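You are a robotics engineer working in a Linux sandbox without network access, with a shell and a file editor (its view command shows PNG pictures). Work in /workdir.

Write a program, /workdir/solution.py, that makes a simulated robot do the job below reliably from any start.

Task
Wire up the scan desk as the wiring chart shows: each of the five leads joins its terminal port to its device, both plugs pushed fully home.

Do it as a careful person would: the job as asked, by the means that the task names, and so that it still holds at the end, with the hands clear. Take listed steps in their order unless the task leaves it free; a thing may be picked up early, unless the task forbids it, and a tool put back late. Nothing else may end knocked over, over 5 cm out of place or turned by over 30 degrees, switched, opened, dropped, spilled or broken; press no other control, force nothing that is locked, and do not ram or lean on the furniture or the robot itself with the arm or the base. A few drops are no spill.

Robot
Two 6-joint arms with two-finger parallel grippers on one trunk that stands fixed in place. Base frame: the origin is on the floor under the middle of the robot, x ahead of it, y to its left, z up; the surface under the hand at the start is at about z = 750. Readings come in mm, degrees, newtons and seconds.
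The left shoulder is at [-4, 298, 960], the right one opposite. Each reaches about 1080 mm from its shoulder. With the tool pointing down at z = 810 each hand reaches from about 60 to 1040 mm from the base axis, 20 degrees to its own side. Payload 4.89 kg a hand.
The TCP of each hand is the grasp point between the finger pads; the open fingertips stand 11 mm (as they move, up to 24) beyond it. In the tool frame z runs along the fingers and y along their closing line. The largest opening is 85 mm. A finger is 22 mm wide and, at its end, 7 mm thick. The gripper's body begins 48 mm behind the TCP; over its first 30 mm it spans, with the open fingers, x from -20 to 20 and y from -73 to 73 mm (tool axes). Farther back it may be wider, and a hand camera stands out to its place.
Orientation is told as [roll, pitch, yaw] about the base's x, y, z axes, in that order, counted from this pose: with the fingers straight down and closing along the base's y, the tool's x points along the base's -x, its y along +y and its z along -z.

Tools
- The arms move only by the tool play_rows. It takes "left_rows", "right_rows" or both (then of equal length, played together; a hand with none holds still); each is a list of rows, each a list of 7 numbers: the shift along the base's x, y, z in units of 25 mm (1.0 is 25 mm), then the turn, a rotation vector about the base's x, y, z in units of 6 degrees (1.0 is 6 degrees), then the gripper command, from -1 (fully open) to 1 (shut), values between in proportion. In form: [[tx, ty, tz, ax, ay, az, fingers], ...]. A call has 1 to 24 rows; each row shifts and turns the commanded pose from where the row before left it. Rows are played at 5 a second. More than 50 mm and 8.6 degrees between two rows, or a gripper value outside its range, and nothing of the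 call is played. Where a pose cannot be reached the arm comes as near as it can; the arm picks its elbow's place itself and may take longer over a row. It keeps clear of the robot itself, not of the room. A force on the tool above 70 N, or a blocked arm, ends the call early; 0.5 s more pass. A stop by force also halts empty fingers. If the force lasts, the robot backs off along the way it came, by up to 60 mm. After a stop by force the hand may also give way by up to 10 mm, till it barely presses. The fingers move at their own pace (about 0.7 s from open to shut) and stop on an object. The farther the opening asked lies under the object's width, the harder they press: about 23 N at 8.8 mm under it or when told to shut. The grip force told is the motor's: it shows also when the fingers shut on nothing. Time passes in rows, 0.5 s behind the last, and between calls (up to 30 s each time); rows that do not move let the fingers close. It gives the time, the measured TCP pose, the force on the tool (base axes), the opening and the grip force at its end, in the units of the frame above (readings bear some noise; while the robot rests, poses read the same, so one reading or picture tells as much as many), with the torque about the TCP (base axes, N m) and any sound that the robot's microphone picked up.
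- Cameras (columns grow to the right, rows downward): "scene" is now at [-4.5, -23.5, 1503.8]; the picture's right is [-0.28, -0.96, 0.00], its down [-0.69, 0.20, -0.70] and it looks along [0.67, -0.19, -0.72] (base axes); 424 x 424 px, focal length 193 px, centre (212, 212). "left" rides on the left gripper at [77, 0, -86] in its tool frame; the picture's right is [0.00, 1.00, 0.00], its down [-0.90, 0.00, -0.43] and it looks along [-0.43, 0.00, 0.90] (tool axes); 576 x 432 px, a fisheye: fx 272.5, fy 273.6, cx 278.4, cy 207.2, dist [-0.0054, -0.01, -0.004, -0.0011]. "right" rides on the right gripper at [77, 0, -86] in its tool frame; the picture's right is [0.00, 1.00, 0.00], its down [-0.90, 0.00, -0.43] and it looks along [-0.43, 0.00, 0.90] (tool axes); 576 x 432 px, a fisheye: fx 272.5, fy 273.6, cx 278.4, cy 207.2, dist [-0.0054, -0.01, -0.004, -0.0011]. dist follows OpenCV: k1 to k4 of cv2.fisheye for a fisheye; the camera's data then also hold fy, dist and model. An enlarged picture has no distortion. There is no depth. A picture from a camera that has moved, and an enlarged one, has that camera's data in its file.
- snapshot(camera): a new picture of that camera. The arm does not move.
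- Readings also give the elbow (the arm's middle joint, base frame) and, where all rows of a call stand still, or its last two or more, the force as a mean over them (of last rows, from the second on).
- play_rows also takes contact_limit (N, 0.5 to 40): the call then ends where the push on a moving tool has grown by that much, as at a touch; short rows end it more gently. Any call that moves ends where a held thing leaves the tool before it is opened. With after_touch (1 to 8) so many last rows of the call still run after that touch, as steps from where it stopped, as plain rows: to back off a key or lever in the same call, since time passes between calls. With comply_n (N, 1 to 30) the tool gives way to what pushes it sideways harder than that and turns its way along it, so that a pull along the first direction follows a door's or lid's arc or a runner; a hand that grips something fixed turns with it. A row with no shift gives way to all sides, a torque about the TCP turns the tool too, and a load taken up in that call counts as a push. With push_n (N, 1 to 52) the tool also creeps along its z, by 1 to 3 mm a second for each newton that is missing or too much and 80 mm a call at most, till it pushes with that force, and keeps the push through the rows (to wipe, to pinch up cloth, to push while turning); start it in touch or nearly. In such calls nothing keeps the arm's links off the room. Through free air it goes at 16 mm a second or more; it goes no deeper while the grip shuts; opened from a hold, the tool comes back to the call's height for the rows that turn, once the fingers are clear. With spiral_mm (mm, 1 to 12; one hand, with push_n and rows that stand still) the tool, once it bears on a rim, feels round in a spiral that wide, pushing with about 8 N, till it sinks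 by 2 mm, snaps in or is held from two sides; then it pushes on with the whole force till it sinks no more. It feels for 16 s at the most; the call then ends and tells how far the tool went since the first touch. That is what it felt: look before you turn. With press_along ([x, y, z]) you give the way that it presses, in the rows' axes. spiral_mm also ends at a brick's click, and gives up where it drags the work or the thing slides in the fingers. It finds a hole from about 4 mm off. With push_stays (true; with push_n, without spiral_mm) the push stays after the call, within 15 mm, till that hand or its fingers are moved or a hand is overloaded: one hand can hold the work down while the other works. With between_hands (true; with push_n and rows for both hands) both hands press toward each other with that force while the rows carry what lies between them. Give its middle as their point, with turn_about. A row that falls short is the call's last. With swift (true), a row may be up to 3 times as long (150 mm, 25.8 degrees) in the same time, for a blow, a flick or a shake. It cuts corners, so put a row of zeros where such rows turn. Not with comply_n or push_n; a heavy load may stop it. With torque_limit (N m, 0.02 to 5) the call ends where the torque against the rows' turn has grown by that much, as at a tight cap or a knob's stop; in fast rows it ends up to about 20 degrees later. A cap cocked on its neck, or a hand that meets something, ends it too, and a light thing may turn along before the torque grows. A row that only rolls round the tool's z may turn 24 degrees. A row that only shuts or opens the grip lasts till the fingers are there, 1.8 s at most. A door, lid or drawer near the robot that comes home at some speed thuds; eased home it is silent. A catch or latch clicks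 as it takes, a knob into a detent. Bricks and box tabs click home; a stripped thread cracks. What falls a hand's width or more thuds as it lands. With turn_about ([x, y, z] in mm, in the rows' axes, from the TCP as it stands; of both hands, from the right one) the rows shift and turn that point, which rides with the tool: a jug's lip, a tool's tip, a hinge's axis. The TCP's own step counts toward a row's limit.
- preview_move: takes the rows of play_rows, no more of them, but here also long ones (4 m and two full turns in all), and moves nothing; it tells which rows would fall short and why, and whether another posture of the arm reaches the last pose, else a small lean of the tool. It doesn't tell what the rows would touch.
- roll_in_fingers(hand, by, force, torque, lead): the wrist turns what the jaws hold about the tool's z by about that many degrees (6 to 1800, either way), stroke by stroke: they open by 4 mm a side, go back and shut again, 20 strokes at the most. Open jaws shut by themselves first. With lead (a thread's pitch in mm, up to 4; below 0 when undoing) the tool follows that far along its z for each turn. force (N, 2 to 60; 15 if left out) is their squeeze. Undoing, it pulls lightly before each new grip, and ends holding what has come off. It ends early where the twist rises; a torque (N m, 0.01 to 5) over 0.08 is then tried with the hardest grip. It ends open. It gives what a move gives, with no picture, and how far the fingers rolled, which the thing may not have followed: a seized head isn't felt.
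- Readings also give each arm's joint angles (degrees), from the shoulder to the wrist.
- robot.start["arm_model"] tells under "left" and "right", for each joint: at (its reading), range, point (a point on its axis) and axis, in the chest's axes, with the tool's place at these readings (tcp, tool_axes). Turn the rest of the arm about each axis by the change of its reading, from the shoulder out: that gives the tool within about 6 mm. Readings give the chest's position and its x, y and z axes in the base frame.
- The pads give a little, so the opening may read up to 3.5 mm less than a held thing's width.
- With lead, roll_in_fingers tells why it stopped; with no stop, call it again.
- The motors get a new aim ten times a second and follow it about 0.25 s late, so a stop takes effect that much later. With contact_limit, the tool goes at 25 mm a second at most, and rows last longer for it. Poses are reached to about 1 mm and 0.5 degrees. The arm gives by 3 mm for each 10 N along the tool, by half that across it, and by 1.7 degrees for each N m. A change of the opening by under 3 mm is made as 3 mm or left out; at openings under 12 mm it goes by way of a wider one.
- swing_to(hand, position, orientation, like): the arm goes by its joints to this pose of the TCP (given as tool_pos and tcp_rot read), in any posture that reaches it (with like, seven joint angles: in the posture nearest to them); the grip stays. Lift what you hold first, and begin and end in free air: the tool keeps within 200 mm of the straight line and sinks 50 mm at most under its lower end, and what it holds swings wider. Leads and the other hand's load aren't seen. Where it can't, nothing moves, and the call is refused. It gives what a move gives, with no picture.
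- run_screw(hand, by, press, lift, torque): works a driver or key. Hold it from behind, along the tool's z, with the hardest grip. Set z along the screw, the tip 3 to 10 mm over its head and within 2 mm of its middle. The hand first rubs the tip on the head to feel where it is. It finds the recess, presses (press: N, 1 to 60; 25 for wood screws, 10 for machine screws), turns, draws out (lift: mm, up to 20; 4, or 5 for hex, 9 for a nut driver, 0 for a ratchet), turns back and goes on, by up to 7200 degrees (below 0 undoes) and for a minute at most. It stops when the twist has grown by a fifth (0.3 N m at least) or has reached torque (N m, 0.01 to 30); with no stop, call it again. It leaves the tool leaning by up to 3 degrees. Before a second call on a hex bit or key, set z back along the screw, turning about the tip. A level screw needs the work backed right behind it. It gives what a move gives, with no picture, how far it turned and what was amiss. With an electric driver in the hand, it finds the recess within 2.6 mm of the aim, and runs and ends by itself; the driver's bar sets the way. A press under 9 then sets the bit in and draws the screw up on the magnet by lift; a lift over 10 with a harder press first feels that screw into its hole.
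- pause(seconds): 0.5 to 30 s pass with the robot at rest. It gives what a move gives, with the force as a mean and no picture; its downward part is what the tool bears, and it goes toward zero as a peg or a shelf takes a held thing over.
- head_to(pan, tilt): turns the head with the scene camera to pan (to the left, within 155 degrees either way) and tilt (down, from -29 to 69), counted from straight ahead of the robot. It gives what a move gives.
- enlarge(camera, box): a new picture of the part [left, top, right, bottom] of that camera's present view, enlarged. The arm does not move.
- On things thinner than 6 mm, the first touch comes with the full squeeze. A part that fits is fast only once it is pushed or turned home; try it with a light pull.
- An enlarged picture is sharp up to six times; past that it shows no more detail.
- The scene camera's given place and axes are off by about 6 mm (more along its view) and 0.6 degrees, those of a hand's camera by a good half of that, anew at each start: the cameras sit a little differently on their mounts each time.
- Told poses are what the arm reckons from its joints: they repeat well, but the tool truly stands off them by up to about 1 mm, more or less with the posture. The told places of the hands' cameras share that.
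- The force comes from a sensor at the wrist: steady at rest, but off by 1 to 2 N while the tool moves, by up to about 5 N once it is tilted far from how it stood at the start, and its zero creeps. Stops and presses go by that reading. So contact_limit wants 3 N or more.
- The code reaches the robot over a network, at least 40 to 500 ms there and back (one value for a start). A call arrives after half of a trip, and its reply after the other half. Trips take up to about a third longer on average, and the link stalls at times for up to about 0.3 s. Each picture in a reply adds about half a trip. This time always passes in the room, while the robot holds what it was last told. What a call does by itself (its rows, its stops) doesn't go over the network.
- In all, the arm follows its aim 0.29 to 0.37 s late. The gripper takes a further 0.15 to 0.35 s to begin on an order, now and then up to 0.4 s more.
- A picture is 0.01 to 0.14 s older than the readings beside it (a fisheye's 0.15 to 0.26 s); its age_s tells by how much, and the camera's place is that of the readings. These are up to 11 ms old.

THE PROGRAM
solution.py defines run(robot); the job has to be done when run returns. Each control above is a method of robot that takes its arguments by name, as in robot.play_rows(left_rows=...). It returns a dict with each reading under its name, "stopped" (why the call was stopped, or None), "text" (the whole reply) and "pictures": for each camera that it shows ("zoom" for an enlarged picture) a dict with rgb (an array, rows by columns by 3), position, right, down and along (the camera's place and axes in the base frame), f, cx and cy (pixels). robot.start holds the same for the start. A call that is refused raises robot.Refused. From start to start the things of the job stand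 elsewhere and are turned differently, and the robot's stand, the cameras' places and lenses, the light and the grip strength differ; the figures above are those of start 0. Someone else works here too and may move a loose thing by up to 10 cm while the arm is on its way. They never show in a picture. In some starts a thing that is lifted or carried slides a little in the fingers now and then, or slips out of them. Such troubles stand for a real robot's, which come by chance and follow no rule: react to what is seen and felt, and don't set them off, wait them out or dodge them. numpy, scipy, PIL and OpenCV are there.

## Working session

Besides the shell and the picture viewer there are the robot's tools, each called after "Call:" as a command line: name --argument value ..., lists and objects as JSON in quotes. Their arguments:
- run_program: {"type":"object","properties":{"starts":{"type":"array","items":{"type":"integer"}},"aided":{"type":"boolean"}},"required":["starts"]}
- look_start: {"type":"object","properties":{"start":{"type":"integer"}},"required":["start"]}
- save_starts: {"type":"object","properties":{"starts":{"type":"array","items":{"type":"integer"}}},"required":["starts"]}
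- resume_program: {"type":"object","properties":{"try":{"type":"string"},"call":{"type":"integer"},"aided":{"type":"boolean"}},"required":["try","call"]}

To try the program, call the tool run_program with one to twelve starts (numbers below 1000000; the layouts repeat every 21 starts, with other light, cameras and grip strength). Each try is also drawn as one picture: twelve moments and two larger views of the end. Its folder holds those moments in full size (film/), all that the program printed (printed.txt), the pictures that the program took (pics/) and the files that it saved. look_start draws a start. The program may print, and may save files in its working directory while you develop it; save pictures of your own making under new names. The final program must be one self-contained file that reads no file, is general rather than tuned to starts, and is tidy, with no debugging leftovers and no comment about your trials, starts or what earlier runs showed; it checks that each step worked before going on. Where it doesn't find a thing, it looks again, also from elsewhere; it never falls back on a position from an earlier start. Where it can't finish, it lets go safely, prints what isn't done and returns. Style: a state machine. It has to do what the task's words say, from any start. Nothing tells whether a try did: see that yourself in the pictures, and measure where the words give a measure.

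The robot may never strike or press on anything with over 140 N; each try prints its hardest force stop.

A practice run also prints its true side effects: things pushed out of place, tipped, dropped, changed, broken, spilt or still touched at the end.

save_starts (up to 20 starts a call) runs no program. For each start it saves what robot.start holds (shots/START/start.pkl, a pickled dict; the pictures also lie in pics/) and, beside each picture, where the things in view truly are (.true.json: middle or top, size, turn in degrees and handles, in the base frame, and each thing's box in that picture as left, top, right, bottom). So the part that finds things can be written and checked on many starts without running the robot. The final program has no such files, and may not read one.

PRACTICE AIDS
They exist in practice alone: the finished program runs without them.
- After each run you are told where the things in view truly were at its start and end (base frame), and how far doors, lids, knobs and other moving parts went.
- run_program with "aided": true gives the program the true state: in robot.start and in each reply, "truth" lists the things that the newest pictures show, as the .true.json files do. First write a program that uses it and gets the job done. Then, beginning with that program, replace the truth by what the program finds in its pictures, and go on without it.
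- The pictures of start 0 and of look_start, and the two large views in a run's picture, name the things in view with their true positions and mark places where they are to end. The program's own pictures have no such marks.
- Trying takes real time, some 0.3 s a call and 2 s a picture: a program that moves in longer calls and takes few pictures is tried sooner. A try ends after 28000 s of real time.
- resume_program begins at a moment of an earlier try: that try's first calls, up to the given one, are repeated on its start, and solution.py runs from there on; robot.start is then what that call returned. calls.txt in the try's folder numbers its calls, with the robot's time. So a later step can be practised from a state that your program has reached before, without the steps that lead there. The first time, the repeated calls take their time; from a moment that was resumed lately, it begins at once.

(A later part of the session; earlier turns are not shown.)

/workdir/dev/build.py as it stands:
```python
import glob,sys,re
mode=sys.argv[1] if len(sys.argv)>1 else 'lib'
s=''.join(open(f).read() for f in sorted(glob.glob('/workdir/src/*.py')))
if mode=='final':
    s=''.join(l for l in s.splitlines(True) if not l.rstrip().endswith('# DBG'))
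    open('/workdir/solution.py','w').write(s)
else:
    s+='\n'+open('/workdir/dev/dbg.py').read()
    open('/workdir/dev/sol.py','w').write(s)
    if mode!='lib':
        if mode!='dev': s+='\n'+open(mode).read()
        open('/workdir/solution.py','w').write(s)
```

Call:
run_program --starts '[45,46,48,49,50,53,54,56,61,94,97,102]'

```text
start 45: the program ran to its end; ended at 757 s after 447 calls; force stops 0; side effects: none; picture: runs/027_start45/film.png
truly, at the start (base frame, mm): green lead middle [702.0, 62.0, 752.0]; green plug middle [844.0, 73.0, 755.0], turned -99.0 degrees; green plug middle [833.0, 7.0, 755.0], turned -99.0 degrees; blue lead middle [663.0, -123.0, 754.0]; blue plug middle [819.0, -58.0, 755.0], turned -82.0 degrees; blue plug middle [775.0, -137.0, 755.0], turned -70.0 degrees; red lead middle [699.0, -218.0, 754.0]; red plug middle [832.0, -165.0, 755.0], turned -74.0 degrees; yellow lead middle [693.0, -328.0, 752.0]; yellow plug middle [836.0, -305.0, 756.0], turned -94.0 degrees; yellow plug middle [831.0, -371.0, 756.0], turned -95.0 degrees; purple lead middle [643.0, -538.0, 752.0]; purple plug middle [787.0, -544.0, 755.0], turned -105.0 degrees; purple plug middle [770.0, -607.0, 755.0], turned -106.0 degrees
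truly, at the end (base frame, mm): green lead middle [777.0, -28.0, 771.0]; green plug middle [901.0, 125.0, 793.0], turned -90.0 degrees; green plug middle [901.0, -185.0, 793.0], turned -90.0 degrees; blue lead middle [764.0, -72.0, 767.0]; blue plug middle [900.0, -20.0, 793.0], turned -90.0 degrees; blue plug middle [900.0, -140.0, 793.0], turned -90.0 degrees; red lead middle [764.0, -326.0, 769.0]; red plug middle [901.0, -230.0, 793.0], turned -90.0 degrees; yellow lead middle [769.0, -392.0, 767.0]; yellow plug middle [903.0, -275.0, 793.0], turned -90.0 degrees; yellow plug middle [903.0, -517.0, 793.0], turned -90.0 degrees; purple lead middle [779.0, -483.0, 770.0]; purple plug middle [903.0, -320.0, 793.0], turned -90.0 degrees; purple plug middle [903.0, -642.0, 793.0], turned -90.0 degrees

start 46: the program ran to its end; ended at 735 s after 453 calls; force stops 0; side effects: none; picture: runs/027_start46/film.png
truly, at the start (base frame, mm): green lead middle [649.0, 134.0, 752.0]; green plug middle [785.0, 92.0, 755.0], turned -121.0 degrees; green plug middle [751.0, 35.0, 755.0], turned -121.0 degrees; blue lead middle [727.0, -87.0, 752.0]; blue plug middle [865.0, -49.0, 755.0], turned -88.0 degrees; blue plug middle [867.0, -115.0, 755.0], turned -88.0 degrees; red lead middle [677.0, -316.0, 752.0]; red plug middle [793.0, -233.0, 755.0], turned -67.0 degrees; red plug middle [818.0, -294.0, 755.0], turned -68.0 degrees; yellow lead middle [617.0, -408.0, 753.0]; yellow plug middle [758.0, -360.0, 757.0], turned -82.0 degrees; yellow plug middle [757.0, -434.0, 757.0], turned -82.0 degrees; purple lead middle [696.0, -501.0, 752.0]; purple plug middle [839.0, -524.0, 755.0], turned -113.0 degrees; purple plug middle [813.0, -585.0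, 755.0], turned -114.0 degrees
truly, at the end (base frame, mm): green lead middle [777.0, -84.0, 771.0]; green plug middle [900.0, 74.0, 793.0], turned -90.0 degrees; green plug middle [900.0, -235.0, 793.0], turned -90.0 degrees; blue lead middle [764.0, -135.0, 767.0]; blue plug middle [900.0, -70.0, 793.0], turned -90.0 degrees; blue plug middle [900.0, -190.0, 793.0], turned -90.0 degrees; red lead middle [765.0, -377.0, 768.0]; red plug middle [900.0, -280.0, 793.0], turned -90.0 degrees; red plug middle [900.0, -461.0, 793.0], turned -90.0 degrees; yellow lead middle [768.0, -451.0, 768.0]; yellow plug middle [902.0, -326.0, 793.0], turned -90.0 degrees; yellow plug middle [902.0, -568.0, 793.0], turned -90.0 degrees; purple lead middle [779.0, -534.0, 770.0]; purple plug middle [903.0, -370.0, 793.0], turned -90.0 degrees; purple plug middle [903.0, -692.0, 793.0], turned -90.0 degrees

start 48: the program ran to its end; ended at 717 s after 451 calls; force stops 0; side effects: none; picture: runs/027_start48/film.png
truly, at the start (base frame, mm): green lead middle [688.0, -11.0, 754.0]; green plug middle [815.0, 82.0, 755.0], turned -71.0 degrees; green plug middle [813.0, 7.0, 755.0], turned -61.0 degrees; blue lead middle [692.0, -122.0, 753.0]; blue plug middle [836.0, -121.0, 755.0], turned -98.0 degrees; blue plug middle [819.0, -184.0, 755.0], turned -104.0 degrees; red lead middle [695.0, -249.0, 752.0]; red plug middle [828.0, -301.0, 755.0], turned -125.0 degrees; red plug middle [790.0, -356.0, 755.0], turned -125.0 degrees; yellow lead middle [703.0, -393.0, 752.0]; yellow plug middle [844.0, -424.0, 756.0], turned -116.0 degrees; yellow plug middle [815.0, -484.0, 756.0], turned -116.0 degrees; purple lead middle [703.0, -576.0, 752.0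]; purple plug middle [848.0, -573.0, 755.0], turned -102.0 degrees; purple plug middle [834.0, -637.0, 755.0], turned -102.0 degrees
truly, at the end (base frame, mm): green lead middle [777.0, -78.0, 771.0]; green plug middle [900.0, 75.0, 793.0], turned -90.0 degrees; green plug middle [900.0, -235.0, 793.0], turned -90.0 degrees; blue lead middle [764.0, -138.0, 767.0]; blue plug middle [900.0, -70.0, 793.0], turned -90.0 degrees; blue plug middle [900.0, -190.0, 793.0], turned -90.0 degrees; red lead middle [765.0, -363.0, 768.0]; red plug middle [901.0, -280.0, 793.0], turned -90.0 degrees; red plug middle [900.0, -460.0, 793.0], turned -90.0 degrees; yellow lead middle [768.0, -451.0, 767.0]; yellow plug middle [902.0, -325.0, 792.0], turned -90.0 degrees; yellow plug middle [902.0, -567.0, 793.0], turned -90.0 degrees; purple lead middle [779.0, -533.0, 770.0]; purple plug middle [903.0, -370.0, 793.0], turned -90.0 degrees; purple plug middle [903.0, -692.0, 793.0], turned -90.0 degrees

start 49: the program ran to its end; ended at 677 s after 434 calls; force stops 0; side effects: none; picture: runs/027_start49/film.png
truly, at the start (base frame, mm): green lead middle [706.0, -63.0, 752.0]; green plug middle [804.0, 40.0, 755.0], turned -57.0 degrees; green plug middle [840.0, -16.0, 755.0], turned -57.0 degrees; blue lead middle [655.0, -224.0, 752.0]; blue plug middle [763.0, -131.0, 755.0], turned -63.0 degrees; blue plug middle [793.0, -189.0, 755.0], turned -63.0 degrees; red lead middle [697.0, -305.0, 754.0]; red plug middle [841.0, -295.0, 755.0], turned -99.0 degrees; red plug middle [828.0, -360.0, 755.0], turned -100.0 degrees; yellow lead middle [683.0, -462.0, 754.0]; yellow plug middle [826.0, -420.0, 756.0], turned -83.0 degrees; yellow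 plug middle [822.0, -495.0, 756.0], turned -89.0 degrees; purple lead middle [700.0, -585.0, 752.0]; purple plug middle [839.0, -624.0, 755.0], turned -118.0 degrees; purple plug middle [809.0, -681.0, 755.0], turned -118.0 degrees
truly, at the end (base frame, mm): green lead middle [778.0, -79.0, 771.0]; green plug middle [901.0, 75.0, 793.0], turned -90.0 degrees; green plug middle [901.0, -235.0, 793.0], turned -90.0 degrees; blue lead middle [764.0, -141.0, 767.0]; blue plug middle [900.0, -70.0, 793.0], turned -90.0 degrees; blue plug middle [901.0, -190.0, 793.0], turned -90.0 degrees; red lead middle [765.0, -364.0, 768.0]; red plug middle [900.0, -460.0, 793.0], turned -90.0 degrees; yellow lead middle [768.0, -450.0, 768.0]; yellow plug middle [903.0, -325.0, 793.0], turned -90.0 degrees; yellow plug middle [903.0, -567.0, 793.0], turned -90.0 degrees; purple lead middle [779.0, -533.0, 770.0]; purple plug middle [903.0, -370.0, 793.0], turned -90.0 degrees; purple plug middle [903.0, -692.0, 793.0], turned -90.0 degrees

start 50: the program ran to its end; ended at 735 s after 448 calls; force stops 0; side effects: none; picture: runs/027_start50/film.png
truly, at the start (base frame, mm): green lead middle [602.0, -9.0, 750.0]; green plug middle [724.0, 63.0, 755.0], turned -73.0 degrees; green plug middle [744.0, 0.0, 755.0], turned -73.0 degrees; blue lead middle [711.0, -171.0, 752.0]; blue plug middle [848.0, -131.0, 755.0], turned -87.0 degrees; blue plug middle [851.0, -197.0, 755.0], turned -87.0 degrees; red lead middle [690.0, -321.0, 752.0]; red plug middle [828.0, -284.0, 755.0], turned -88.0 degrees; red plug middle [830.0, -350.0, 755.0], turned -88.0 degrees; yellow lead middle [719.0, -477.0, 752.0]; yellow plug middle [855.0, -431.0, 756.0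], turned -84.0 degrees; yellow plug middle [862.0, -496.0, 756.0], turned -84.0 degrees; purple lead middle [672.0, -700.0, 752.0]; purple plug middle [768.0, -592.0, 755.0], turned -55.0 degrees; purple plug middle [806.0, -646.0, 755.0], turned -55.0 degrees
truly, at the end (base frame, mm): green lead middle [777.0, -78.0, 771.0]; green plug middle [900.0, 75.0, 793.0], turned -90.0 degrees; green plug middle [900.0, -235.0, 793.0], turned -90.0 degrees; blue lead middle [764.0, -140.0, 767.0]; blue plug middle [901.0, -70.0, 793.0], turned -90.0 degrees; blue plug middle [901.0, -190.0, 793.0], turned -90.0 degrees; red lead middle [765.0, -364.0, 768.0]; red plug middle [901.0, -280.0, 793.0], turned -90.0 degrees; red plug middle [901.0, -460.0, 793.0], turned -90.0 degrees; yellow lead middle [769.0, -450.0, 768.0]; yellow plug middle [903.0, -325.0, 793.0], turned -90.0 degrees; yellow plug middle [903.0, -567.0, 793.0], turned -90.0 degrees; purple lead middle [779.0, -533.0, 770.0]; purple plug middle [903.0, -370.0, 793.0], turned -90.0 degrees; purple plug middle [903.0, -692.0, 793.0], turned -90.0 degrees

start 53: the program ran to its end; ended at 630 s after 407 calls; force stops 0; side effects: none; picture: runs/027_start53/film.png
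truly, at the start (base frame, mm): green lead middle [691.0, 5.0, 753.0]; green plug middle [819.0, 65.0, 755.0], turned -79.0 degrees; green plug middle [835.0, 2.0, 755.0], turned -81.0 degrees; blue lead middle [695.0, -36.0, 753.0]; blue plug middle [826.0, -93.0, 755.0], turned -128.0 degrees; red lead middle [719.0, -221.0, 752.0]; red plug middle [859.0, -164.0, 755.0], turned -101.0 degrees; red plug middle [846.0, -229.0, 755.0], turned -101.0 degrees; yellow lead middle [666.0, -434.0, 752.0]; yellow plug middle [808.0, -414.0, 756.0], turned -95.0 degrees; yellow plug middle [802.0, -480.0, 756.0], turned -95.0 degrees; purple lead middle [719.0, -704.0, 752.0]; purple plug middle [817.0, -597.0, 755.0], turned -56.0 degrees; purple plug middle [854.0, -651.0, 755.0], turned -56.0 degrees
truly, at the end (base frame, mm): green lead middle [778.0, -78.0, 768.0]; green plug middle [900.0, 75.0, 793.0], turned -90.0 degrees; green plug middle [900.0, -235.0, 793.0], turned -90.0 degrees; blue lead middle [764.0, -132.0, 768.0]; blue plug middle [901.0, -70.0, 793.0], turned -90.0 degrees; blue plug middle [901.0, -190.0, 793.0], turned -90.0 degrees; red lead middle [770.0, -404.0, 769.0]; red plug middle [901.0, -280.0, 793.0], turned -90.0 degrees; yellow lead middle [769.0, -442.0, 767.0]; yellow plug middle [903.0, -325.0, 793.0], turned -90.0 degrees; yellow plug middle [903.0, -567.0, 793.0], turned -90.0 degrees; purple lead middle [779.0, -533.0, 770.0]; purple plug middle [903.0, -370.0, 793.0], turned -90.0 degrees; purple plug middle [903.0, -692.0, 793.0], turned -90.0 degrees

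start 54: the program ran to its end; ended at 732 s after 451 calls; force stops 0; side effects: none; picture: runs/027_start54/film.png
truly, at the start (base frame, mm): green lead middle [697.0, 90.0, 752.0]; green plug middle [839.0, 87.0, 755.0], turned -104.0 degrees; green plug middle [823.0, 23.0, 755.0], turned -105.0 degrees; blue lead middle [714.0, -82.0, 752.0]; blue plug middle [851.0, -118.0, 755.0], turned -118.0 degrees; blue plug middle [820.0, -177.0, 755.0], turned -118.0 degrees; red lead middle [727.0, -283.0, 753.0]; red plug middle [867.0, -257.0, 755.0], turned -92.0 degrees; red plug middle [865.0, -322.0, 755.0], turned -93.0 degrees; yellow lead middle [733.0, -413.0, 752.0]; yellow plug middle [872.0, -374.0, 756.0], turned -94.0 degrees; yellow plug middle [873.0, -440.0, 756.0], turned -89.0 degrees; purple lead middle [683.0, -630.0, 752.0]; purple plug middle [787.0, -529.0, 755.0], turned -59.0 degrees; purple plug middle [821.0, -586.0, 755.0], turned -59.0 degrees
truly, at the end (base frame, mm): green lead middle [778.0, -84.0, 771.0]; green plug middle [900.0, 75.0, 793.0], turned -90.0 degrees; green plug middle [900.0, -235.0, 793.0], turned -90.0 degrees; blue lead middle [765.0, -121.0, 767.0]; blue plug middle [900.0, -70.0, 793.0], turned -90.0 degrees; blue plug middle [901.0, -190.0, 793.0], turned -90.0 degrees; red lead middle [765.0, -375.0, 768.0]; red plug middle [900.0, -280.0, 793.0], turned -90.0 degrees; yellow lead middle [768.0, -450.0, 768.0]; yellow plug middle [902.0, -567.0, 793.0], turned -90.0 degrees; purple lead middle [779.0, -534.0, 770.0]; purple plug middle [903.0, -370.0, 793.0], turned -90.0 degrees; purple plug middle [903.0, -692.0, 793.0], turned -90.0 degrees

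start 56: the program ran to its end; ended at 704 s after 470 calls; force stops 0; side effects: none; picture: runs/027_start56/film.png
truly, at the start (base frame, mm): green lead middle [658.0, 41.0, 752.0]; green plug middle [800.0, 31.0, 755.0], turned -107.0 degrees; green plug middle [780.0, -32.0, 755.0], turned -107.0 degrees; blue lead middle [679.0, -118.0, 752.0]; blue plug middle [820.0, -97.0, 755.0], turned -95.0 degrees; blue plug middle [814.0, -162.0, 755.0], turned -95.0 degrees; red lead middle [706.0, -287.0, 753.0]; red plug middle [843.0, -247.0, 755.0], turned -89.0 degrees; red plug middle [846.0, -313.0, 756.0], turned -93.0 degrees; yellow lead middle [725.0, -322.0, 753.0]; yellow plug middle [858.0, -378.0, 756.0], turned -126.0 degrees; yellow plug middle [819.0, -431.0, 756.0], turned -126.0 degrees; purple lead middle [650.0, -570.0, 752.0]; purple plug middle [795.0, -560.0, 755.0], turned -99.0 degrees; purple plug middle [784.0, -625.0, 755.0], turned -99.0 degrees
truly, at the end (base frame, mm): green lead middle [777.0, -78.0, 771.0]; green plug middle [900.0, 75.0, 793.0], turned -90.0 degrees; green plug middle [901.0, -235.0, 793.0], turned -90.0 degrees; blue lead middle [765.0, -121.0, 767.0]; blue plug middle [901.0, -70.0, 793.0], turned -90.0 degrees; blue plug middle [900.0, -190.0, 793.0], turned -90.0 degrees; red lead middle [782.0, -331.0, 770.0]; red plug middle [901.0, -280.0, 793.0], turned -90.0 degrees; red plug middle [901.0, -460.0, 793.0], turned -90.0 degrees; yellow lead middle [770.0, -450.0, 767.0]; yellow plug middle [902.0, -325.0, 793.0], turned -90.0 degrees; yellow plug middle [903.0, -567.0, 793.0], turned -90.0 degrees; purple lead middle [779.0, -534.0, 769.0]; purple plug middle [903.0, -370.0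, 793.0], turned -90.0 degrees; purple plug middle [903.0, -692.0, 793.0], turned -90.0 degrees

start 61: the program ran to its end; ended at 832 s after 463 calls; force stops 0; side effects: none; picture: runs/027_start61/film.png
truly, at the start (base frame, mm): green lead middle [654.0, 165.0, 752.0]; green plug middle [790.0, 126.0, 755.0], turned -119.0 degrees; green plug middle [758.0, 69.0, 755.0], turned -119.0 degrees; blue lead middle [665.0, -70.0, 752.0]; blue plug middle [806.0, -52.0, 755.0], turned -96.0 degrees; blue plug middle [799.0, -118.0, 755.0], turned -96.0 degrees; red lead middle [681.0, -233.0, 752.0]; red plug middle [818.0, -194.0, 755.0], turned -88.0 degrees; red plug middle [821.0, -260.0, 755.0], turned -88.0 degrees; yellow lead middle [720.0, -459.0, 752.0]; yellow plug middle [825.0, -359.0, 756.0], turned -60.0 degrees; yellow plug middle [858.0, -416.0, 756.0], turned -60.0 degrees; purple lead middle [652.0, -619.0, 752.0]; purple plug middle [766.0, -529.0, 755.0], turned -65.0 degrees; purple plug middle [793.0, -589.0, 755.0], turned -65.0 degrees
truly, at the end (base frame, mm): green lead middle [777.0, -29.0, 771.0]; green plug middle [900.0, 125.0, 793.0], turned -90.0 degrees; green plug middle [900.0, -185.0, 793.0], turned -90.0 degrees; blue lead middle [764.0, -71.0, 767.0]; blue plug middle [900.0, -20.0, 793.0], turned -90.0 degrees; blue plug middle [900.0, -140.0, 793.0], turned -91.0 degrees; red lead middle [765.0, -326.0, 768.0]; red plug middle [900.0, -230.0, 793.0], turned -90.0 degrees; red plug middle [900.0, -410.0, 793.0], turned -90.0 degrees; yellow lead middle [768.0, -400.0, 768.0]; yellow plug middle [903.0, -275.0, 793.0], turned -90.0 degrees; yellow plug middle [902.0, -517.0, 792.0],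 turned -90.0 degrees; purple lead middle [779.0, -483.0, 770.0]; purple plug middle [903.0, -320.0, 793.0], turned -90.0 degrees; purple plug middle [903.0, -642.0, 793.0], turned -90.0 degrees

start 94: the program ran to its end; ended at 944 s after 529 calls; force stops 0; side effects: none; picture: runs/027_start94/film.png
truly, at the start (base frame, mm): green lead middle [711.0, 89.0, 752.0]; green plug middle [853.0, 76.0, 755.0], turned -108.0 degrees; green plug middle [832.0, 14.0, 755.0], turned -108.0 degrees; blue lead middle [684.0, -29.0, 754.0]; blue plug middle [818.0, -73.0, 755.0], turned -121.0 degrees; blue plug middle [786.0, -130.0, 755.0], turned -127.0 degrees; red lead middle [717.0, -217.0, 753.0]; red plug middle [855.0, -236.0, 755.0], turned -88.0 degrees; yellow lead middle [662.0, -326.0, 754.0]; yellow plug middle [802.0, -303.0, 757.0], turned -96.0 degrees; yellow plug middle [801.0, -373.0, 757.0], turned -95.0 degrees; purple lead middle [712.0, -419.0, 753.0]; purple plug middle [857.0, -425.0, 755.0], turned -104.0 degrees; purple plug middle [839.0, -488.0, 755.0], turned -107.0 degrees
truly, at the end (base frame, mm): green lead middle [777.0, -28.0, 771.0]; green plug middle [901.0, 125.0, 793.0], turned -90.0 degrees; green plug middle [901.0, -185.0, 793.0], turned -90.0 degrees; blue lead middle [764.0, -71.0, 767.0]; blue plug middle [901.0, -20.0, 793.0], turned -90.0 degrees; blue plug middle [900.0, -140.0, 793.0], turned -90.0 degrees; red lead middle [764.0, -313.0, 769.0]; red plug middle [900.0, -230.0, 793.0], turned -90.0 degrees; red plug middle [901.0, -410.0, 793.0], turned -90.0 degrees; yellow lead middle [777.0, -417.0, 768.0]; yellow plug middle [902.0, -275.0, 793.0], turned -90.0 degrees; yellow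 plug middle [903.0, -517.0, 793.0], turned -90.0 degrees; purple lead middle [781.0, -492.0, 769.0]; purple plug middle [903.0, -320.0, 793.0], turned -90.0 degrees; purple plug middle [903.0, -642.0, 793.0], turned -90.0 degrees
inspect: the plug can't be laid free

start 97: the program ran to its end; ended at 730 s after 446 calls; force stops 0; side effects: none; picture: runs/027_start97/film.png
truly, at the start (base frame, mm): green lead middle [700.0, -36.0, 753.0]; green plug middle [795.0, 73.0, 755.0], turned -57.0 degrees; green plug middle [831.0, 15.0, 755.0], turned -52.0 degrees; blue lead middle [708.0, -100.0, 754.0]; blue plug middle [854.0, -88.0, 755.0], turned -97.0 degrees; blue plug middle [837.0, -154.0, 755.0], turned -97.0 degrees; red lead middle [691.0, -202.0, 753.0]; red plug middle [809.0, -285.0, 755.0], turned -109.0 degrees; yellow lead middle [669.0, -531.0, 755.0]; yellow plug middle [759.0, -419.0, 756.0], turned -61.0 degrees; yellow plug middle [801.0, -473.0, 756.0], turned -50.0 degrees; purple lead middle [650.0, -562.0, 753.0]; purple plug middle [787.0, -523.0, 756.0], turned -71.0 degrees; purple plug middle [792.0, -595.0, 756.0], turned -94.0 degrees
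truly, at the end (base frame, mm): green lead middle [778.0, -79.0, 768.0]; green plug middle [900.0, 75.0, 793.0], turned -90.0 degrees; green plug middle [900.0, -235.0, 792.0], turned -90.0 degrees; blue lead middle [764.0, -131.0, 768.0]; blue plug middle [900.0, -70.0, 793.0], turned -90.0 degrees; blue plug middle [900.0, -190.0, 793.0], turned -90.0 degrees; red lead middle [764.0, -373.0, 769.0]; red plug middle [901.0, -280.0, 793.0], turned -90.0 degrees; yellow lead middle [769.0, -448.0, 767.0]; yellow plug middle [902.0, -325.0, 793.0], turned -90.0 degrees; yellow plug middle [902.0, -567.0, 793.0], turned -90.0 degrees; purple lead middle [779.0, -532.0, 770.0]; purple plug middle [903.0, -370.0, 793.0], turned -90.0 degrees; purple plug middle [903.0, -692.0, 793.0], turned -90.0 degrees

start 102: the program ran to its end; ended at 725 s after 498 calls; force stops 0; side effects: none; picture: runs/027_start102/film.png
truly, at the start (base frame, mm): green lead middle [582.0, -9.0, 746.0]; green plug middle [712.0, 47.0, 755.0], turned -80.0 degrees; green plug middle [723.0, -18.0, 755.0], turned -80.0 degrees; blue lead middle [665.0, -188.0, 753.0]; blue plug middle [764.0, -84.0, 755.0], turned -62.0 degrees; blue plug middle [796.0, -141.0, 755.0], turned -62.0 degrees; red lead middle [695.0, -314.0, 755.0]; red plug middle [811.0, -230.0, 755.0], turned -67.0 degrees; red plug middle [836.0, -291.0, 755.0], turned -69.0 degrees; yellow lead middle [673.0, -345.0, 754.0]; yellow plug middle [821.0, -385.0, 757.0], turned -107.0 degrees; yellow plug middle [776.0, -425.0, 756.0], turned -117.0 degrees; purple lead middle [638.0, -568.0, 752.0]; purple plug middle [782.0, -578.0, 755.0], turned -107.0 degrees; purple plug middle [763.0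, -641.0, 755.0], turned -107.0 degrees
truly, at the end (base frame, mm): green lead middle [779.0, -77.0, 767.0]; green plug middle [901.0, 74.0, 793.0], turned -90.0 degrees; green plug middle [900.0, -235.0, 793.0], turned -90.0 degrees; blue lead middle [803.0, -207.0, 771.0]; blue plug middle [900.0, -70.0, 793.0], turned -90.0 degrees; blue plug middle [900.0, -191.0, 793.0], turned -89.0 degrees; red lead middle [802.0, -300.0, 768.0]; red plug middle [900.0, -281.0, 793.0], turned -90.0 degrees; red plug middle [900.0, -460.0, 793.0], turned -91.0 degrees; yellow lead middle [817.0, -411.0, 771.0]; yellow plug middle [902.0, -325.0, 792.0], turned -90.0 degrees; yellow plug middle [902.0, -567.0, 793.0], turned -90.0 degrees; purple lead middle [780.0, -533.0, 768.0]; purple plug middle [903.0, -370.0, 793.0], turned -90.0 degrees; purple plug middle [903.0, -692.0, 793.0], turned -90.0 degrees
shift_plug: the right arm was stopped: stopped in row 12 (right hand): the held thing left the tool; the commanded pose is now the measured one
shift_plug: there is no room to grip the plug or its cable
```

```bash
cd /workdir && python dev/sum.py 027 | cut -c1-260 | head -120
```

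```text
##### 027_start102
  s9  s1  s0  s5 
 259 clear8:s6 v56 (806 -571 756 h7 0.89) shift@-14c0>  s8  s7  s3 
 443 s2 v87 (894 -270 755 h57 0.89) shift@-26c4L> LOST !!the right arm was stopped: stopped in row   s2 
 524 s4 v102 (856 -383 755 h-79 0.78) !!there is no room to grip the plug or its c 
 544 s4 v108 (855 -381 758 r0 p-1 h-77 0.80) shift@-146c24> v112 (877 -329 755 r-3 p14 h-48 0.84) shift@-30c4L> v116 (756 -526 755 h-99 0.91) ok  s6 c c c c c c c c c c END 724
##### 027_start45
  s0 
 133 s9 v32 (782 -610 756 h-16 0.89) t(0.3,1) a(0.8,1) OK[12.2 -0.1 -0.6]  s1  s5 
 310 clear8:s6 v56 (813 -535 756 h4 0.89) shift@-14c0>  s8  s7  s4  s2 
 581 s3 v95 (848 6 755 h-8 0.89) shift@-6c4L> v99 (830 47 755 h0 0.90) ok  s6 c c c c c c c c c c END 757
##### 027_start46
  s9 
 133 s2 v33 (880 -114 755 h2 0.90) t(0.7,2) a(1.4,8) OK[9.2 0.6 0.1]  s1 
 246 clear8:s6 v49 (871 -514 756 h20 0.67) shift@-22c0>  s8 
 346 clear7:s5 v64 (770 -353 756 h35 0.90) shift@-14c0> 
 389 s7 v71 (830 -288 755 h22 0.89) t(0.7,2) a(0.8,3) OK[9.2 0.4 0.1]  s4  s5  s6  s3  s0 c c c c c c c c c c END 734
##### 027_start48
  s9  s2  s1  s4  s0  s3 
 401 clear8:s6 v73 (860 -575 756 h-11 0.89) shift@-14c0>  s8 
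 493 clear7:s5 v88 (858 -426 756 h-10 0.90) shift@-14c-0>  s7 
 584 s5 v103 (832 -517 758 r-1 p1 h-14 0.90) t(1.1,1) a(1.3,7) OK[11.2 -0.1 -0.2]  s6 c c c c c c c c c c END 717
##### 027_start49
  s8  s0  s1  s4  s2  s9  s3 
 454 clear7:s5 v81 (839 -416 756 h23 0.90) shift@-14c0>  s7  s5  s6 c c c c c c c c c c END 677
##### 027_start50
  s2  s1  s9  s4 
 296 clear8:s6 v56 (777 -584 756 h34 0.89) shift@-14c0>  s8  s0  s3 
 502 clear7:s5 v87 (867 -429 756 h6 0.90) shift@-14c0>  s7  s5  s6 c c c c c c c c c c END 734
##### 027_start53
  s9  s5  s0  s8  s7  s4  s2  s6  s1  s3 c c c c c c c c c c END 629
##### 027_start54
  s1  s2  s9 
 243 clear8:s6 v49 (797 -523 756 h31 0.89) shift@-14c0>  s8 
 338 clear7:s5 v64 (885 -372 756 h8 0.90) shift@-14c0L>  s7  s4  s5  s3  s0  s6 c c c c c c c c c c END 731
##### 027_start56
  s0  s1  s9  s2 
 272 clear8:s6 v57 (812 -555 756 h9 0.89) shift@-14c0>  s8 
 360 clear7:s5 v72 (872 -387 756 h-41 0.90) shift@-22c0>  s7  s4  s5 
 547 s3 v103 (794 -37 755 h-18 0.86) shift@-65c8> v107 (727 -10 755 h-41 0.90) ok  s6 c c c c c c c c c c END 703
##### 027_start61
  s1  s9  s2  s0 
 325 clear8:s6 v56 (777 -524 756 h25 0.89) shift@-6c0>  s8 
 427 clear7:s5 v71 (835 -352 757 h31 0.90) shift@-14c0>  s7  s4  s5  s6 
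 718 s3 v110 (772 61 755 h-27 0.90) t(0.9,1) a(0.3,0) x[0.9 0.9 1.5] a(0.2,0) x[1.1 -0.2 2.9] a(0.2,0) OK[10.0 0.6 -1.1] c c c c c c c c c c END 832
##### 027_start94
  s0  s1  s9  s5 
 319 clear8:s6 v56 (874 -428 756 h-20 0.89) shift@-22c0> 
 366 s8 v63 (778 -527 756 h-44 0.86) shift@-136c15> v67 (767 -496 756 h-33 0.88) shift@2Hc3L> v71 (816 -497 756 h-30 0.84) shift@-129c14> v75 (669 -453 756 h-53 1.00) shift@-6c0> v79 (708 -494 756 h-60 0.99) !!the plug can't be laid free  s6  s7  s4  s2  s3 
 822 s8 v125 (759 -483 756 h-38 0.90) shift@-2c1> v129 (799 -483 756 h-26 0.90) ok c c c c c c c c c c END 943
##### 027_start97
  s9  s5  s0  s1 
 302 clear8:s6 v57 (857 -561 756 h-34 0.88) shift@-14c0>  s8  s7  s2 
 508 s4 v88 (896 -151 756 r-2 p8 h29 0.77) shift@-10c4L> v92 (826 -120 755 h40 0.89) ok  s3  s6 c c c c c c c c c c END 730
```

```bash
cd /workdir && python dev/build.py final && grep -n -i "dbg" solution.py; wc -l solution.py; awk 'length>120' solution.py | wc -l; python -m py_compile solution.py && echo ok; python dev/lint.py 2>&1 | tail -20
```

```text
1619 solution.py
0
ok
unused local errors mount
unused local chart_bars line
unused local chart_bars length
unused local rod angles
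unused local body_corners height
unused local fit_plug lead
unused local residuals plug
unused local trace_cable lead
unused local genexpr colours
unused local cover tops
unused local cover line
unused local cover own_from
unused local working_holds axes
unused local play fingers
unused local loose_plugs taken
unused local survey row
unused local genexpr side
attr? 613 other max
never read: ['name']
long: []
```

```bash
cd /workdir && sed -n 1,420p solution.py
```

```text
"""Wire up the scan desk: read the wiring chart and push each lead's two plugs into their sockets.

Lengths are in mm, angles in degrees, forces in newtons, all in the robot's base frame.
"""
from dataclasses import dataclass, field, replace
from functools import lru_cache, partial
from itertools import product

import cv2
import numpy as np
from scipy.optimize import least_squares, linear_sum_assignment
from scipy.spatial.transform import Rotation

X, Y, Z = np.eye(3)
STILL = np.zeros(3)
DESK_Z = 750.0
LEAD_COUNT = 5
SOCKET_RISE = 44.0      # of a socket's middle over the desk; a first guess, measured later
LABEL_RISE = 15.0       # of a label's middle over its socket
BEZEL = (26.0, 18.0)
DEVICE_RISE = 155.0     # nothing near the devices' fronts is taller
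BOOT = 10.0             # length of the sleeve between a plug and its cable
CABLE = 4.0

STIFFNESS = 3.3         # of an arm, N to a millimetre
FINGER_TIP = 24.3       # beyond the TCP, with the fingers nearly shut
FINGER_CORNER = np.array([-11.0, 0.0, FINGER_TIP])      # the fingertips' corner on the side away from the camera
TILT = 20.0             # the hand leans back so far while it holds a plug, to stay clear of the devices
HOLD_BEHIND = 22.2      # the TCP is then so far behind the front of the plug's body
HOLD_RISE = 27.5        # and so far over its underside
MOST_YAW = 125.0        # of a hand, either way

# How far a plug may be from where it is expected: along its own three axes, and about them.
ON_THE_DESK = np.array([2.0, 2.0, 0.05, 0.1, 0.1, 3.0])
PROPPED_UP = np.array([8.0, 8.0, 1.5, 3.0, 4.0, 15.0])
DANGLING = np.array([8.0, 8.0, 8.0, 20.0, 20.0, 20.0])
IN_THE_FINGERS = np.array([0.02, 0.02, 4.0, 0.02, 6.0, 0.02])
IN_A_SOCKET = np.array([5.0, 1.0, 0.3, 0.5, 1.0, 2.0])


@dataclass(frozen=True)
class Kind:
    """A kind of plug with its socket. Sizes are (length, width, height), the hole's (width, height)."""
    name: str
    body: tuple
    tip: tuple
    hole: tuple
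    round: bool = False


KINDS = (Kind("USB", (28.0, 17.0, 10.0), (9.0, 12.0, 4.5), (13.3, 5.8)),
         Kind("LAN", (28.0, 15.0, 13.0), (12.0, 11.7, 8.0), (13.1, 9.2)),
         Kind("audio", (28.0, 11.0, 11.0), (12.0, 3.5, 3.5), (4.8, 4.8), True))


class Trouble(Exception):
    """A step did not work; the text says what was seen or felt."""


# ---------------------------------------------------------------- geometry and pictures

def turn(roll=0.0, pitch=0.0, yaw=0.0):
    return Rotation.from_euler("xyz", [roll, pitch, yaw], degrees=True).as_matrix()


def tool_axes(roll=0.0, pitch=0.0, yaw=0.0):
    return turn(roll, pitch, yaw) @ np.diag([-1.0, 1.0, -1.0])


def wrap(angle):
    return (angle + 180.0) % 360.0 - 180.0


def heading_of(direction):
    return float(np.degrees(np.arctan2(direction[1], direction[0])))


def grid(middle, across, down, size, step):
    """The points of a raster on a plane, size = (width, height) around its middle."""
    a, b = (np.arange(-round(s / step / 2), round(s / step / 2) + 1) * step for s in size)
    return middle + a[None, :, None] * across + b[:, None, None] * down


def softened(misses):
    """Residuals for a fit in which misses far over 1 count for little."""
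    return np.sign(misses) * np.sqrt(np.log1p(misses ** 2))


def peak(score):
    """The best value of a score map and its place, from the map's middle, to a fraction of a cell."""
    _, best, _, (u, v) = cv2.minMaxLoc(score)
    place = np.array([u, v], float)
    for axis, line in enumerate((score[v, max(u - 1, 0):u + 2], score[max(v - 1, 0):v + 2, u])):
        if len(line) < 3:
            return -1.0, np.zeros(2)
        place[axis] += 0.5 * (line[0] - line[2]) / min(line[0] - 2 * line[1] + line[2], -1e-9)
    return best, place - (np.array(score.shape[::-1]) - 1) / 2


class View:
    """A picture with its camera. The camera's told place is corrected by its measured mount."""

    def __init__(self, picture, carrier=None):
        self.rgb = picture["rgb"]
        self.told_position = np.array(picture["position"], float)
        self.told_axes = np.array([picture[key] for key in ("right", "down", "along")], float)
        self.position, self.axes = self.told_position, self.told_axes
        self.focal = np.array([picture["f"], picture.get("fy") or picture["f"]], float)
        self.centre = np.array([picture["cx"], picture["cy"]], float)
        self.fisheye = picture.get("model") == "fisheye"
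        self.size = np.array(self.rgb.shape[1::-1])
        self.carrier = self.axes.T if carrier is None else carrier      # the axes of what the camera rides on
        self.desk_colour = None
        self._hsv, self._masks = None, {}

    def mounted(self, mount):
        """Apply a mount error: shift (mm) and rotation vector (degrees) in the carrier's axes."""
        self.position = self.told_position + self.carrier @ mount[:3]
        self.axes = self.told_axes @ Rotation.from_rotvec(self.carrier @ mount[3:], degrees=True).as_matrix().T
        return self

    def project(self, points):
        local = (np.asarray(points, float) - self.position) @ self.axes.T
        flat, depth = local[..., :2], local[..., 2:]
        if self.fisheye:
            radius = np.linalg.norm(flat, axis=-1, keepdims=True) + 1e-9
            return self.centre + self.focal * flat / radius * np.arctan2(radius, depth)
        return self.centre + self.focal * flat / np.maximum(depth, 1e-3)

    def rays(self, pixels):
        flat = (np.asarray(pixels, float) - self.centre) / self.focal
        return np.concatenate([flat, np.ones_like(flat[..., :1])], -1) @ self.axes

    def on_plane(self, pixels, point, normal):
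        rays = self.rays(pixels)
        return self.position + rays * (((point - self.position) @ normal) / (rays @ normal))[..., None]

    def shows(self, points, border=0.0):
        pixels = self.project(points)
        return np.all((pixels >= border) & (pixels <= self.size - 1 - border), -1)

    def scale(self, point):
        """Millimetres to a pixel at this point."""
        return float((point - self.position) @ self.axes[2] / self.focal[0])

    def sample(self, points, image=None):
        """The picture, or an image of its size, at a two-dimensional array of points."""
        pixels = self.project(points).astype(np.float32)
        return cv2.remap(self.rgb if image is None else image, pixels[..., 0], pixels[..., 1], cv2.INTER_LINEAR)

    def median_colour(self, points):
        return np.median(self.sample(points)[self.shows(points)], axis=0)

    def hsv(self):
        """Hue, saturation and value, with the colours balanced so that the desk is grey."""
        if self._hsv is None:
            gains = (self.desk_colour.mean() / self.desk_colour / 255).astype(np.float32)
            smooth = cv2.GaussianBlur(self.rgb.astype(np.float32), (0, 0), 0.7)
            self._hsv = cv2.split(cv2.cvtColor(smooth * gains, cv2.COLOR_RGB2HSV))
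        return self._hsv

    def tint(self, colour):
        """How much of a colour each pixel has; unlike saturation, this is weak in shadows and reflections."""
        hue, saturation, value = self.hsv()
        return saturation * value * np.cos(np.radians(hue - colour[0]))

    def coloured(self, colours):
        """For each pixel, how surely (0 to 1) it has one of these colours, given as (hue, saturation)."""
        hue, saturation, value = self.hsv()
        for colour in set(colours) - set(self._masks):
            self._masks[colour] = (np.clip((saturation - 0.47 * colour[1]) / 0.16 + 0.5, 0, 1)
                                   * np.clip((22 - np.abs(wrap(hue - colour[0]))) / 8, 0, 1)
                                   * np.clip((value * saturation - 0.04) / 0.04, 0, 1)).astype(np.float32)
        return np.max([self._masks[colour] for colour in colours], axis=0)


# ---------------------------------------------------------------- sockets and the chart

@dataclass(eq=False)
class Socket:
    place: np.ndarray
    kind: Kind = None
    label: np.ndarray = None
    filled: bool = False        # a plug is in it
    home: bool = False          # and is known to be fully home
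    redone: bool = False        # it stuck out once, and was put in anew
    failures: int = 0
    clearings: int = 0          # how often its plug was moved out of another cable's way


def socket_pattern(kind, size, step, blur):
    """The light plate of a socket with its dark hole, as seen from the front."""
    points = np.abs(grid(np.zeros(3), X, Y, size, step)[..., :2])
    half = np.array(kind.hole) / 2
    inside = half[0] - np.linalg.norm(points, axis=-1) if kind.round else np.min(half - points, -1)
    return (1 / (1 + np.exp(np.clip(inside / blur, -20, 20)))).astype(np.float32)


def front_patch(view, middle, inward, size, step):
    """A head-on, grey picture of a piece of the devices' fronts, in which coloured glints are dark."""
    grey = view.rgb.min(axis=2).astype(np.float32)
    excess = step / view.scale(middle)
    if excess > 1.5:
        grey = cv2.GaussianBlur(grey, (0, 0), excess / 2.5)
    return view.sample(grid(middle, np.cross(inward, Z), -Z, size, step), grey)


def socket_candidates(view, depths):
    """Places that look like a socket, as (score, place), taking them to be at the usual height."""
    height = np.array([0.0, 0.0, DESK_Z + SOCKET_RISE])
    middle = view.on_plane(view.size / 2, height, Z)
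    found = []
    for x in depths:
        centre, size = np.array([x, middle[1], height[2]]), (700, 66)
        points = grid(centre, -Y, -Z, size, 1.0)
        patch = front_patch(view, centre, X, size, 1.0)
        inner = (BEZEL[0] - 4, BEZEL[1] - 4)
        score = np.max([cv2.matchTemplate(patch, socket_pattern(kind, inner, 1.0, 0.6), cv2.TM_CCOEFF_NORMED)
                        for kind in KINDS], axis=0)
        left, top = int(inner[0] // 2), int(inner[1] // 2)
        for v, u in np.argwhere((score > 0.55) & (score == cv2.dilate(score, np.ones((9, 9))))):
            point = points[v + top, u + left]
            if view.shows(point, 14):
                found.append((float(score[v, u]), view.on_plane(view.project(point), height, Z)))
    return found


def socket_row(views):
    """The sockets from left to right: the best straight row among all that looks like one."""
    found = []
    depths = np.arange(760.0, 1100.0, 60.0)
    for score, place in sorted((c for view in views for c in socket_candidates(view, depths)), key=lambda c: -c[0]):
        if all(np.linalg.norm(place - other) > 9 for _, other in found):
            found.append((score, place))
    scores, places = np.array([c[0] for c in found]), np.array([c[1] for c in found])
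    best, row = 0.0, []
    for i, j in zip(*np.triu_indices(min(len(found), 25), 1)):
        along = places[j] - places[i]
        if abs(along[1]) < max(150, 4 * abs(along[0])):
            continue
        near = []
        for k in np.flatnonzero(np.abs((places - places[i]) @ np.cross(along, Z)) < 4 * np.linalg.norm(along)):
            if len(near) < 2 * LEAD_COUNT and all(abs(places[k, 1] - places[n, 1]) > BEZEL[0] for n in near):
                near.append(k)
        if scores[near].sum() > best:
            best, row = scores[near].sum(), near
    return [Socket(place) for place in sorted(places[row], key=lambda p: -p[1])]


def match_socket(view, place, inward, kinds, reach, size=(BEZEL[0] - 3, BEZEL[1] - 3)):
    """The socket within reach of a place, as (score, its place on the same plane, its kind)."""
    step = 0.2 if reach < 8 else 0.4
    patch = np.log(front_patch(view, place, inward, np.array(size) + 2 * reach, step) + 20)
    best = (-1.0, place, None)
    for kind in kinds:
        pattern = socket_pattern(kind, size, step, max(0.15, 0.5 * view.scale(place)))
        score, shift = peak(cv2.matchTemplate(patch, pattern, cv2.TM_CCOEFF_NORMED))
        if score > best[0]:
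            best = (score, place + step * (shift[0] * np.cross(inward, Z) - shift[1] * Z), kind)
    return best


def first_sightings(view, places, reach):
    """Pair the roughly known sockets with what a hand's camera shows, allowing them one common shift.

    Returns a list of (socket's index, pixel), and that shift.
    """
    found = socket_candidates(view, places[:, 0].mean() + np.arange(15.0 - reach, reach, 20.0))
    best, pairs = 0.0, {}
    for shift in (place - known for _, place in found for known in places):
        if np.linalg.norm(shift * [1.0, 1.5, 0.0]) < reach:
            near = {index: (score, place) for score, place in sorted(found, key=lambda c: c[0])
                    for index in np.flatnonzero(np.linalg.norm(places + shift - place, axis=1) < 9)}
            total = sum(score ** 3 for score, _ in near.values()) - np.linalg.norm(shift) / 300
            if total > best:
                best, pairs = total, near
    return ([(index, view.project(place)) for index, (_, place) in pairs.items()],
            sum((place - places[index]) / len(pairs) for index, (_, place) in pairs.items()))


def adjust(shots, places, mounts, tolerances):
    """Find the sockets' places and the hand cameras' mount errors that explain all sightings.

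    shots is a list of (arm's index, view, [(socket's index, pixel)]). Returns also each sighting's error.
    Each round heeds only the sightings that agree to about its tolerance.
    """
    def unpack(values):
        return values[:places.size].reshape(-1, 3), values[places.size:].reshape(-1, 6)

    def errors(values):
        where, mount = unpack(values)
        return np.concatenate([(view.mounted(mount[arm]).project(where[index]) - pixel) * view.scale(where[index])
                               for arm, view, sightings in shots for index, pixel in sightings])

    def residuals(values, tolerance):
        where, mount = unpack(values)
        off_line = where[:, 0] - np.polyval(np.polyfit(where[:, 1], where[:, 0], 1), where[:, 1])
        off_level = where[:, 2] - where[:, 2].mean()
        return np.concatenate([softened(errors(values) / tolerance), (mount / [4, 4, 4, 0.4, 0.4, 0.4]).ravel(),
                               off_line / 0.7, off_level / 0.7, (where - places).ravel() / 100])

    best = np.concatenate([places.ravel(), mounts.ravel()])
    for tolerance in tolerances:
        best = least_squares(residuals, best, args=(tolerance,), xtol=1e-6).x
    return *unpack(best), np.linalg.norm(errors(best).reshape(-1, 2), axis=1)


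def head_mount(view, seen, places):
    """The mount error of the head's camera, from where it saw the sockets and where they have proved to be."""
    pixels = view.project(seen)
    return least_squares(lambda mount: np.append((view.mounted(mount).project(places) - pixels) / 0.2,
                                                 mount / [6, 6, 6, 0.6, 0.6, 0.6]), np.zeros(6), loss="soft_l1").x


def chart_bars(view):
    """The chart's coloured bars from top to bottom, as (left end, right end, (hue, saturation)), or none."""
    rgb = view.rgb.astype(np.float32) + 8
    relative = cv2.GaussianBlur(rgb, (0, 0), 1.5, sigmaY=0.6) / cv2.GaussianBlur(rgb, (0, 0), view.focal[0] / 40)
    strength = np.ptp(relative, axis=2) / np.maximum(relative.max(axis=2), 0.8)
    hue, saturation, _ = view.hsv()
    _, labels, boxes, _ = cv2.connectedComponentsWithStats((strength > 0.12).astype(np.uint8))
    bars = []
    for index in np.flatnonzero(boxes[1:, 2] > np.maximum(view.focal[0] / 20, 4 * boxes[1:, 3])) + 1:
        v, u = np.nonzero(labels == index)
        weight = strength[v, u]
        line = np.polyfit(u, v, 1, w=weight)
        strong = u[weight > 0.5 * weight.max()]
        ends = [np.array([x, np.polyval(line, x)]) for x in (strong.min() - 0.5, strong.max() + 0.5)]
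        mean = np.sum(weight ** 4 * np.exp(1j * np.radians(hue[v, u])))
        bars.append((*ends, (float(np.degrees(np.angle(mean))), float(np.percentile(saturation[v, u], 90)))))
    for left, right, _ in bars:
        length = right[0] - left[0]
        stack = [bar for bar in bars if abs(bar[0][0] - left[0]) + abs(bar[1][0] - right[0]) < 0.5 * length
                 and abs(bar[0][1] - left[1]) < 1.3 * length]
        hues = np.sort([bar[2][0] % 360 for bar in stack])
        if len(stack) == LEAD_COUNT and np.diff(hues, append=hues[0] + 360).min() > 15:
            return sorted(stack, key=lambda bar: bar[0][1])
    return []


def chart_label(view, bars, row, side):
    """The word in the box at one end of a bar (side 0 is left), upright and cut close, ink bright."""
    start, end = bars[row][1 - side], bars[row][side]
    down = (bars[-1][side] - bars[0][side]) / (len(bars) - 1)
    along = np.linspace(0.0, 0.85, 255)[::2 * side - 1]
    pixels = (end + along[None, :, None] * (end - start) + np.linspace(-0.62, 0.38, 75)[:, None, None] * down)
    pixels = pixels.astype(np.float32)
    grey = cv2.remap(view.rgb.mean(axis=2).astype(np.float32), pixels[..., 0], pixels[..., 1], cv2.INTER_CUBIC)
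    near = grey[22:53, :150] if side else grey[22:53, -150:]
    low, high = np.percentile(near, [5, 95])
    ink = np.clip((grey - low) / (high - low), 0, 1)
    if side:
        ink = 1 - ink
    boxes = cv2.connectedComponentsWithStats((ink > 0.55).astype(np.uint8))[2]
    letters = np.array([box[:4] for box in boxes[1:]
                        if 14 < box[3] < 46 and abs(box[1] + box[3] / 2 - 37) < 13 and box[2] > 6 and box[4] > 70
                        and box[4] > 0.25 * box[2] * box[3] and box[0] > 4 and box[0] + box[2] < 251]).reshape(-1, 4)
    if len(letters) == 0:
        raise Trouble("a word of the chart can't be made out")
    (left, top), (right, bottom) = letters[:, :2].min(0), (letters[:, :2] + letters[:, 2:]).max(0)
    return ink[max(top - 3, 0):bottom + 3, max(left - 3, 0):right + 3].astype(np.float32)


def socket_label(view, place, inward):
    return front_patch(view, place + LABEL_RISE * Z, inward, (76, 16), 0.4)


def likeness(word, label):
    """How well a word of the chart matches the middle of a socket's label, in either polarity."""
    best = 0.0
    for width in range(50, label.shape[1] - 24, 3):
        margin = (label.shape[1] - width) // 2 - 8
        for stretch in (0.8, 0.9, 1.0, 1.12, 1.25):
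            height = round(width * word.shape[0] / word.shape[1] * stretch)
            if 15 <= height <= label.shape[0] - 4:
                pattern = cv2.resize(word, (width, height), interpolation=cv2.INTER_AREA)
                score = cv2.matchTemplate(label[:, margin:-margin], pattern, cv2.TM_CCOEFF_NORMED)
                best = max(best, float(np.abs(score).max()))
    return best


# ---------------------------------------------------------------- plugs and cables

@dataclass
class Plug:
    """A plug's pose. place is the middle of its body's front; the axes point ahead, left and up."""
    kind: Kind
    place: np.ndarray
    axes: np.ndarray

    @staticmethod
    def lying(kind, place, heading, roll=0.0):
        rise = kind.body[1 if roll else 2] / 2
        return Plug(kind, np.array([place[0], place[1], DESK_Z + rise]), turn(roll, 0, heading))

    def at(self, local):
        return self.place + np.asarray(local, float) @ self.axes.T

    def moved(self, change):
        """The plug shifted along and turned about its own axes, about its body's middle."""
        middle = np.array([-self.kind.body[0] / 2, 0.0, 0.0])
        axes = self.axes @ Rotation.from_rotvec(change[3:], degrees=True).as_matrix()
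        return Plug(self.kind, self.at(middle + change[:3]) - axes @ middle, axes)

    def seen_from(self, position, axes):
        return Plug(self.kind, axes.T @ (self.place - position), axes.T @ self.axes)

    def carried_to(self, position, axes):
        return Plug(self.kind, position + axes @ self.place, axes @ self.axes)

    def angle_to(self, other):
        return float(np.degrees(Rotation.from_matrix(self.axes.T @ other.axes).magnitude()))

    @property
    def heading(self):
        return heading_of(self.axes[:, 0])

    @property
    def middle(self):
        return self.at([-self.kind.body[0] / 2, 0, 0])
```

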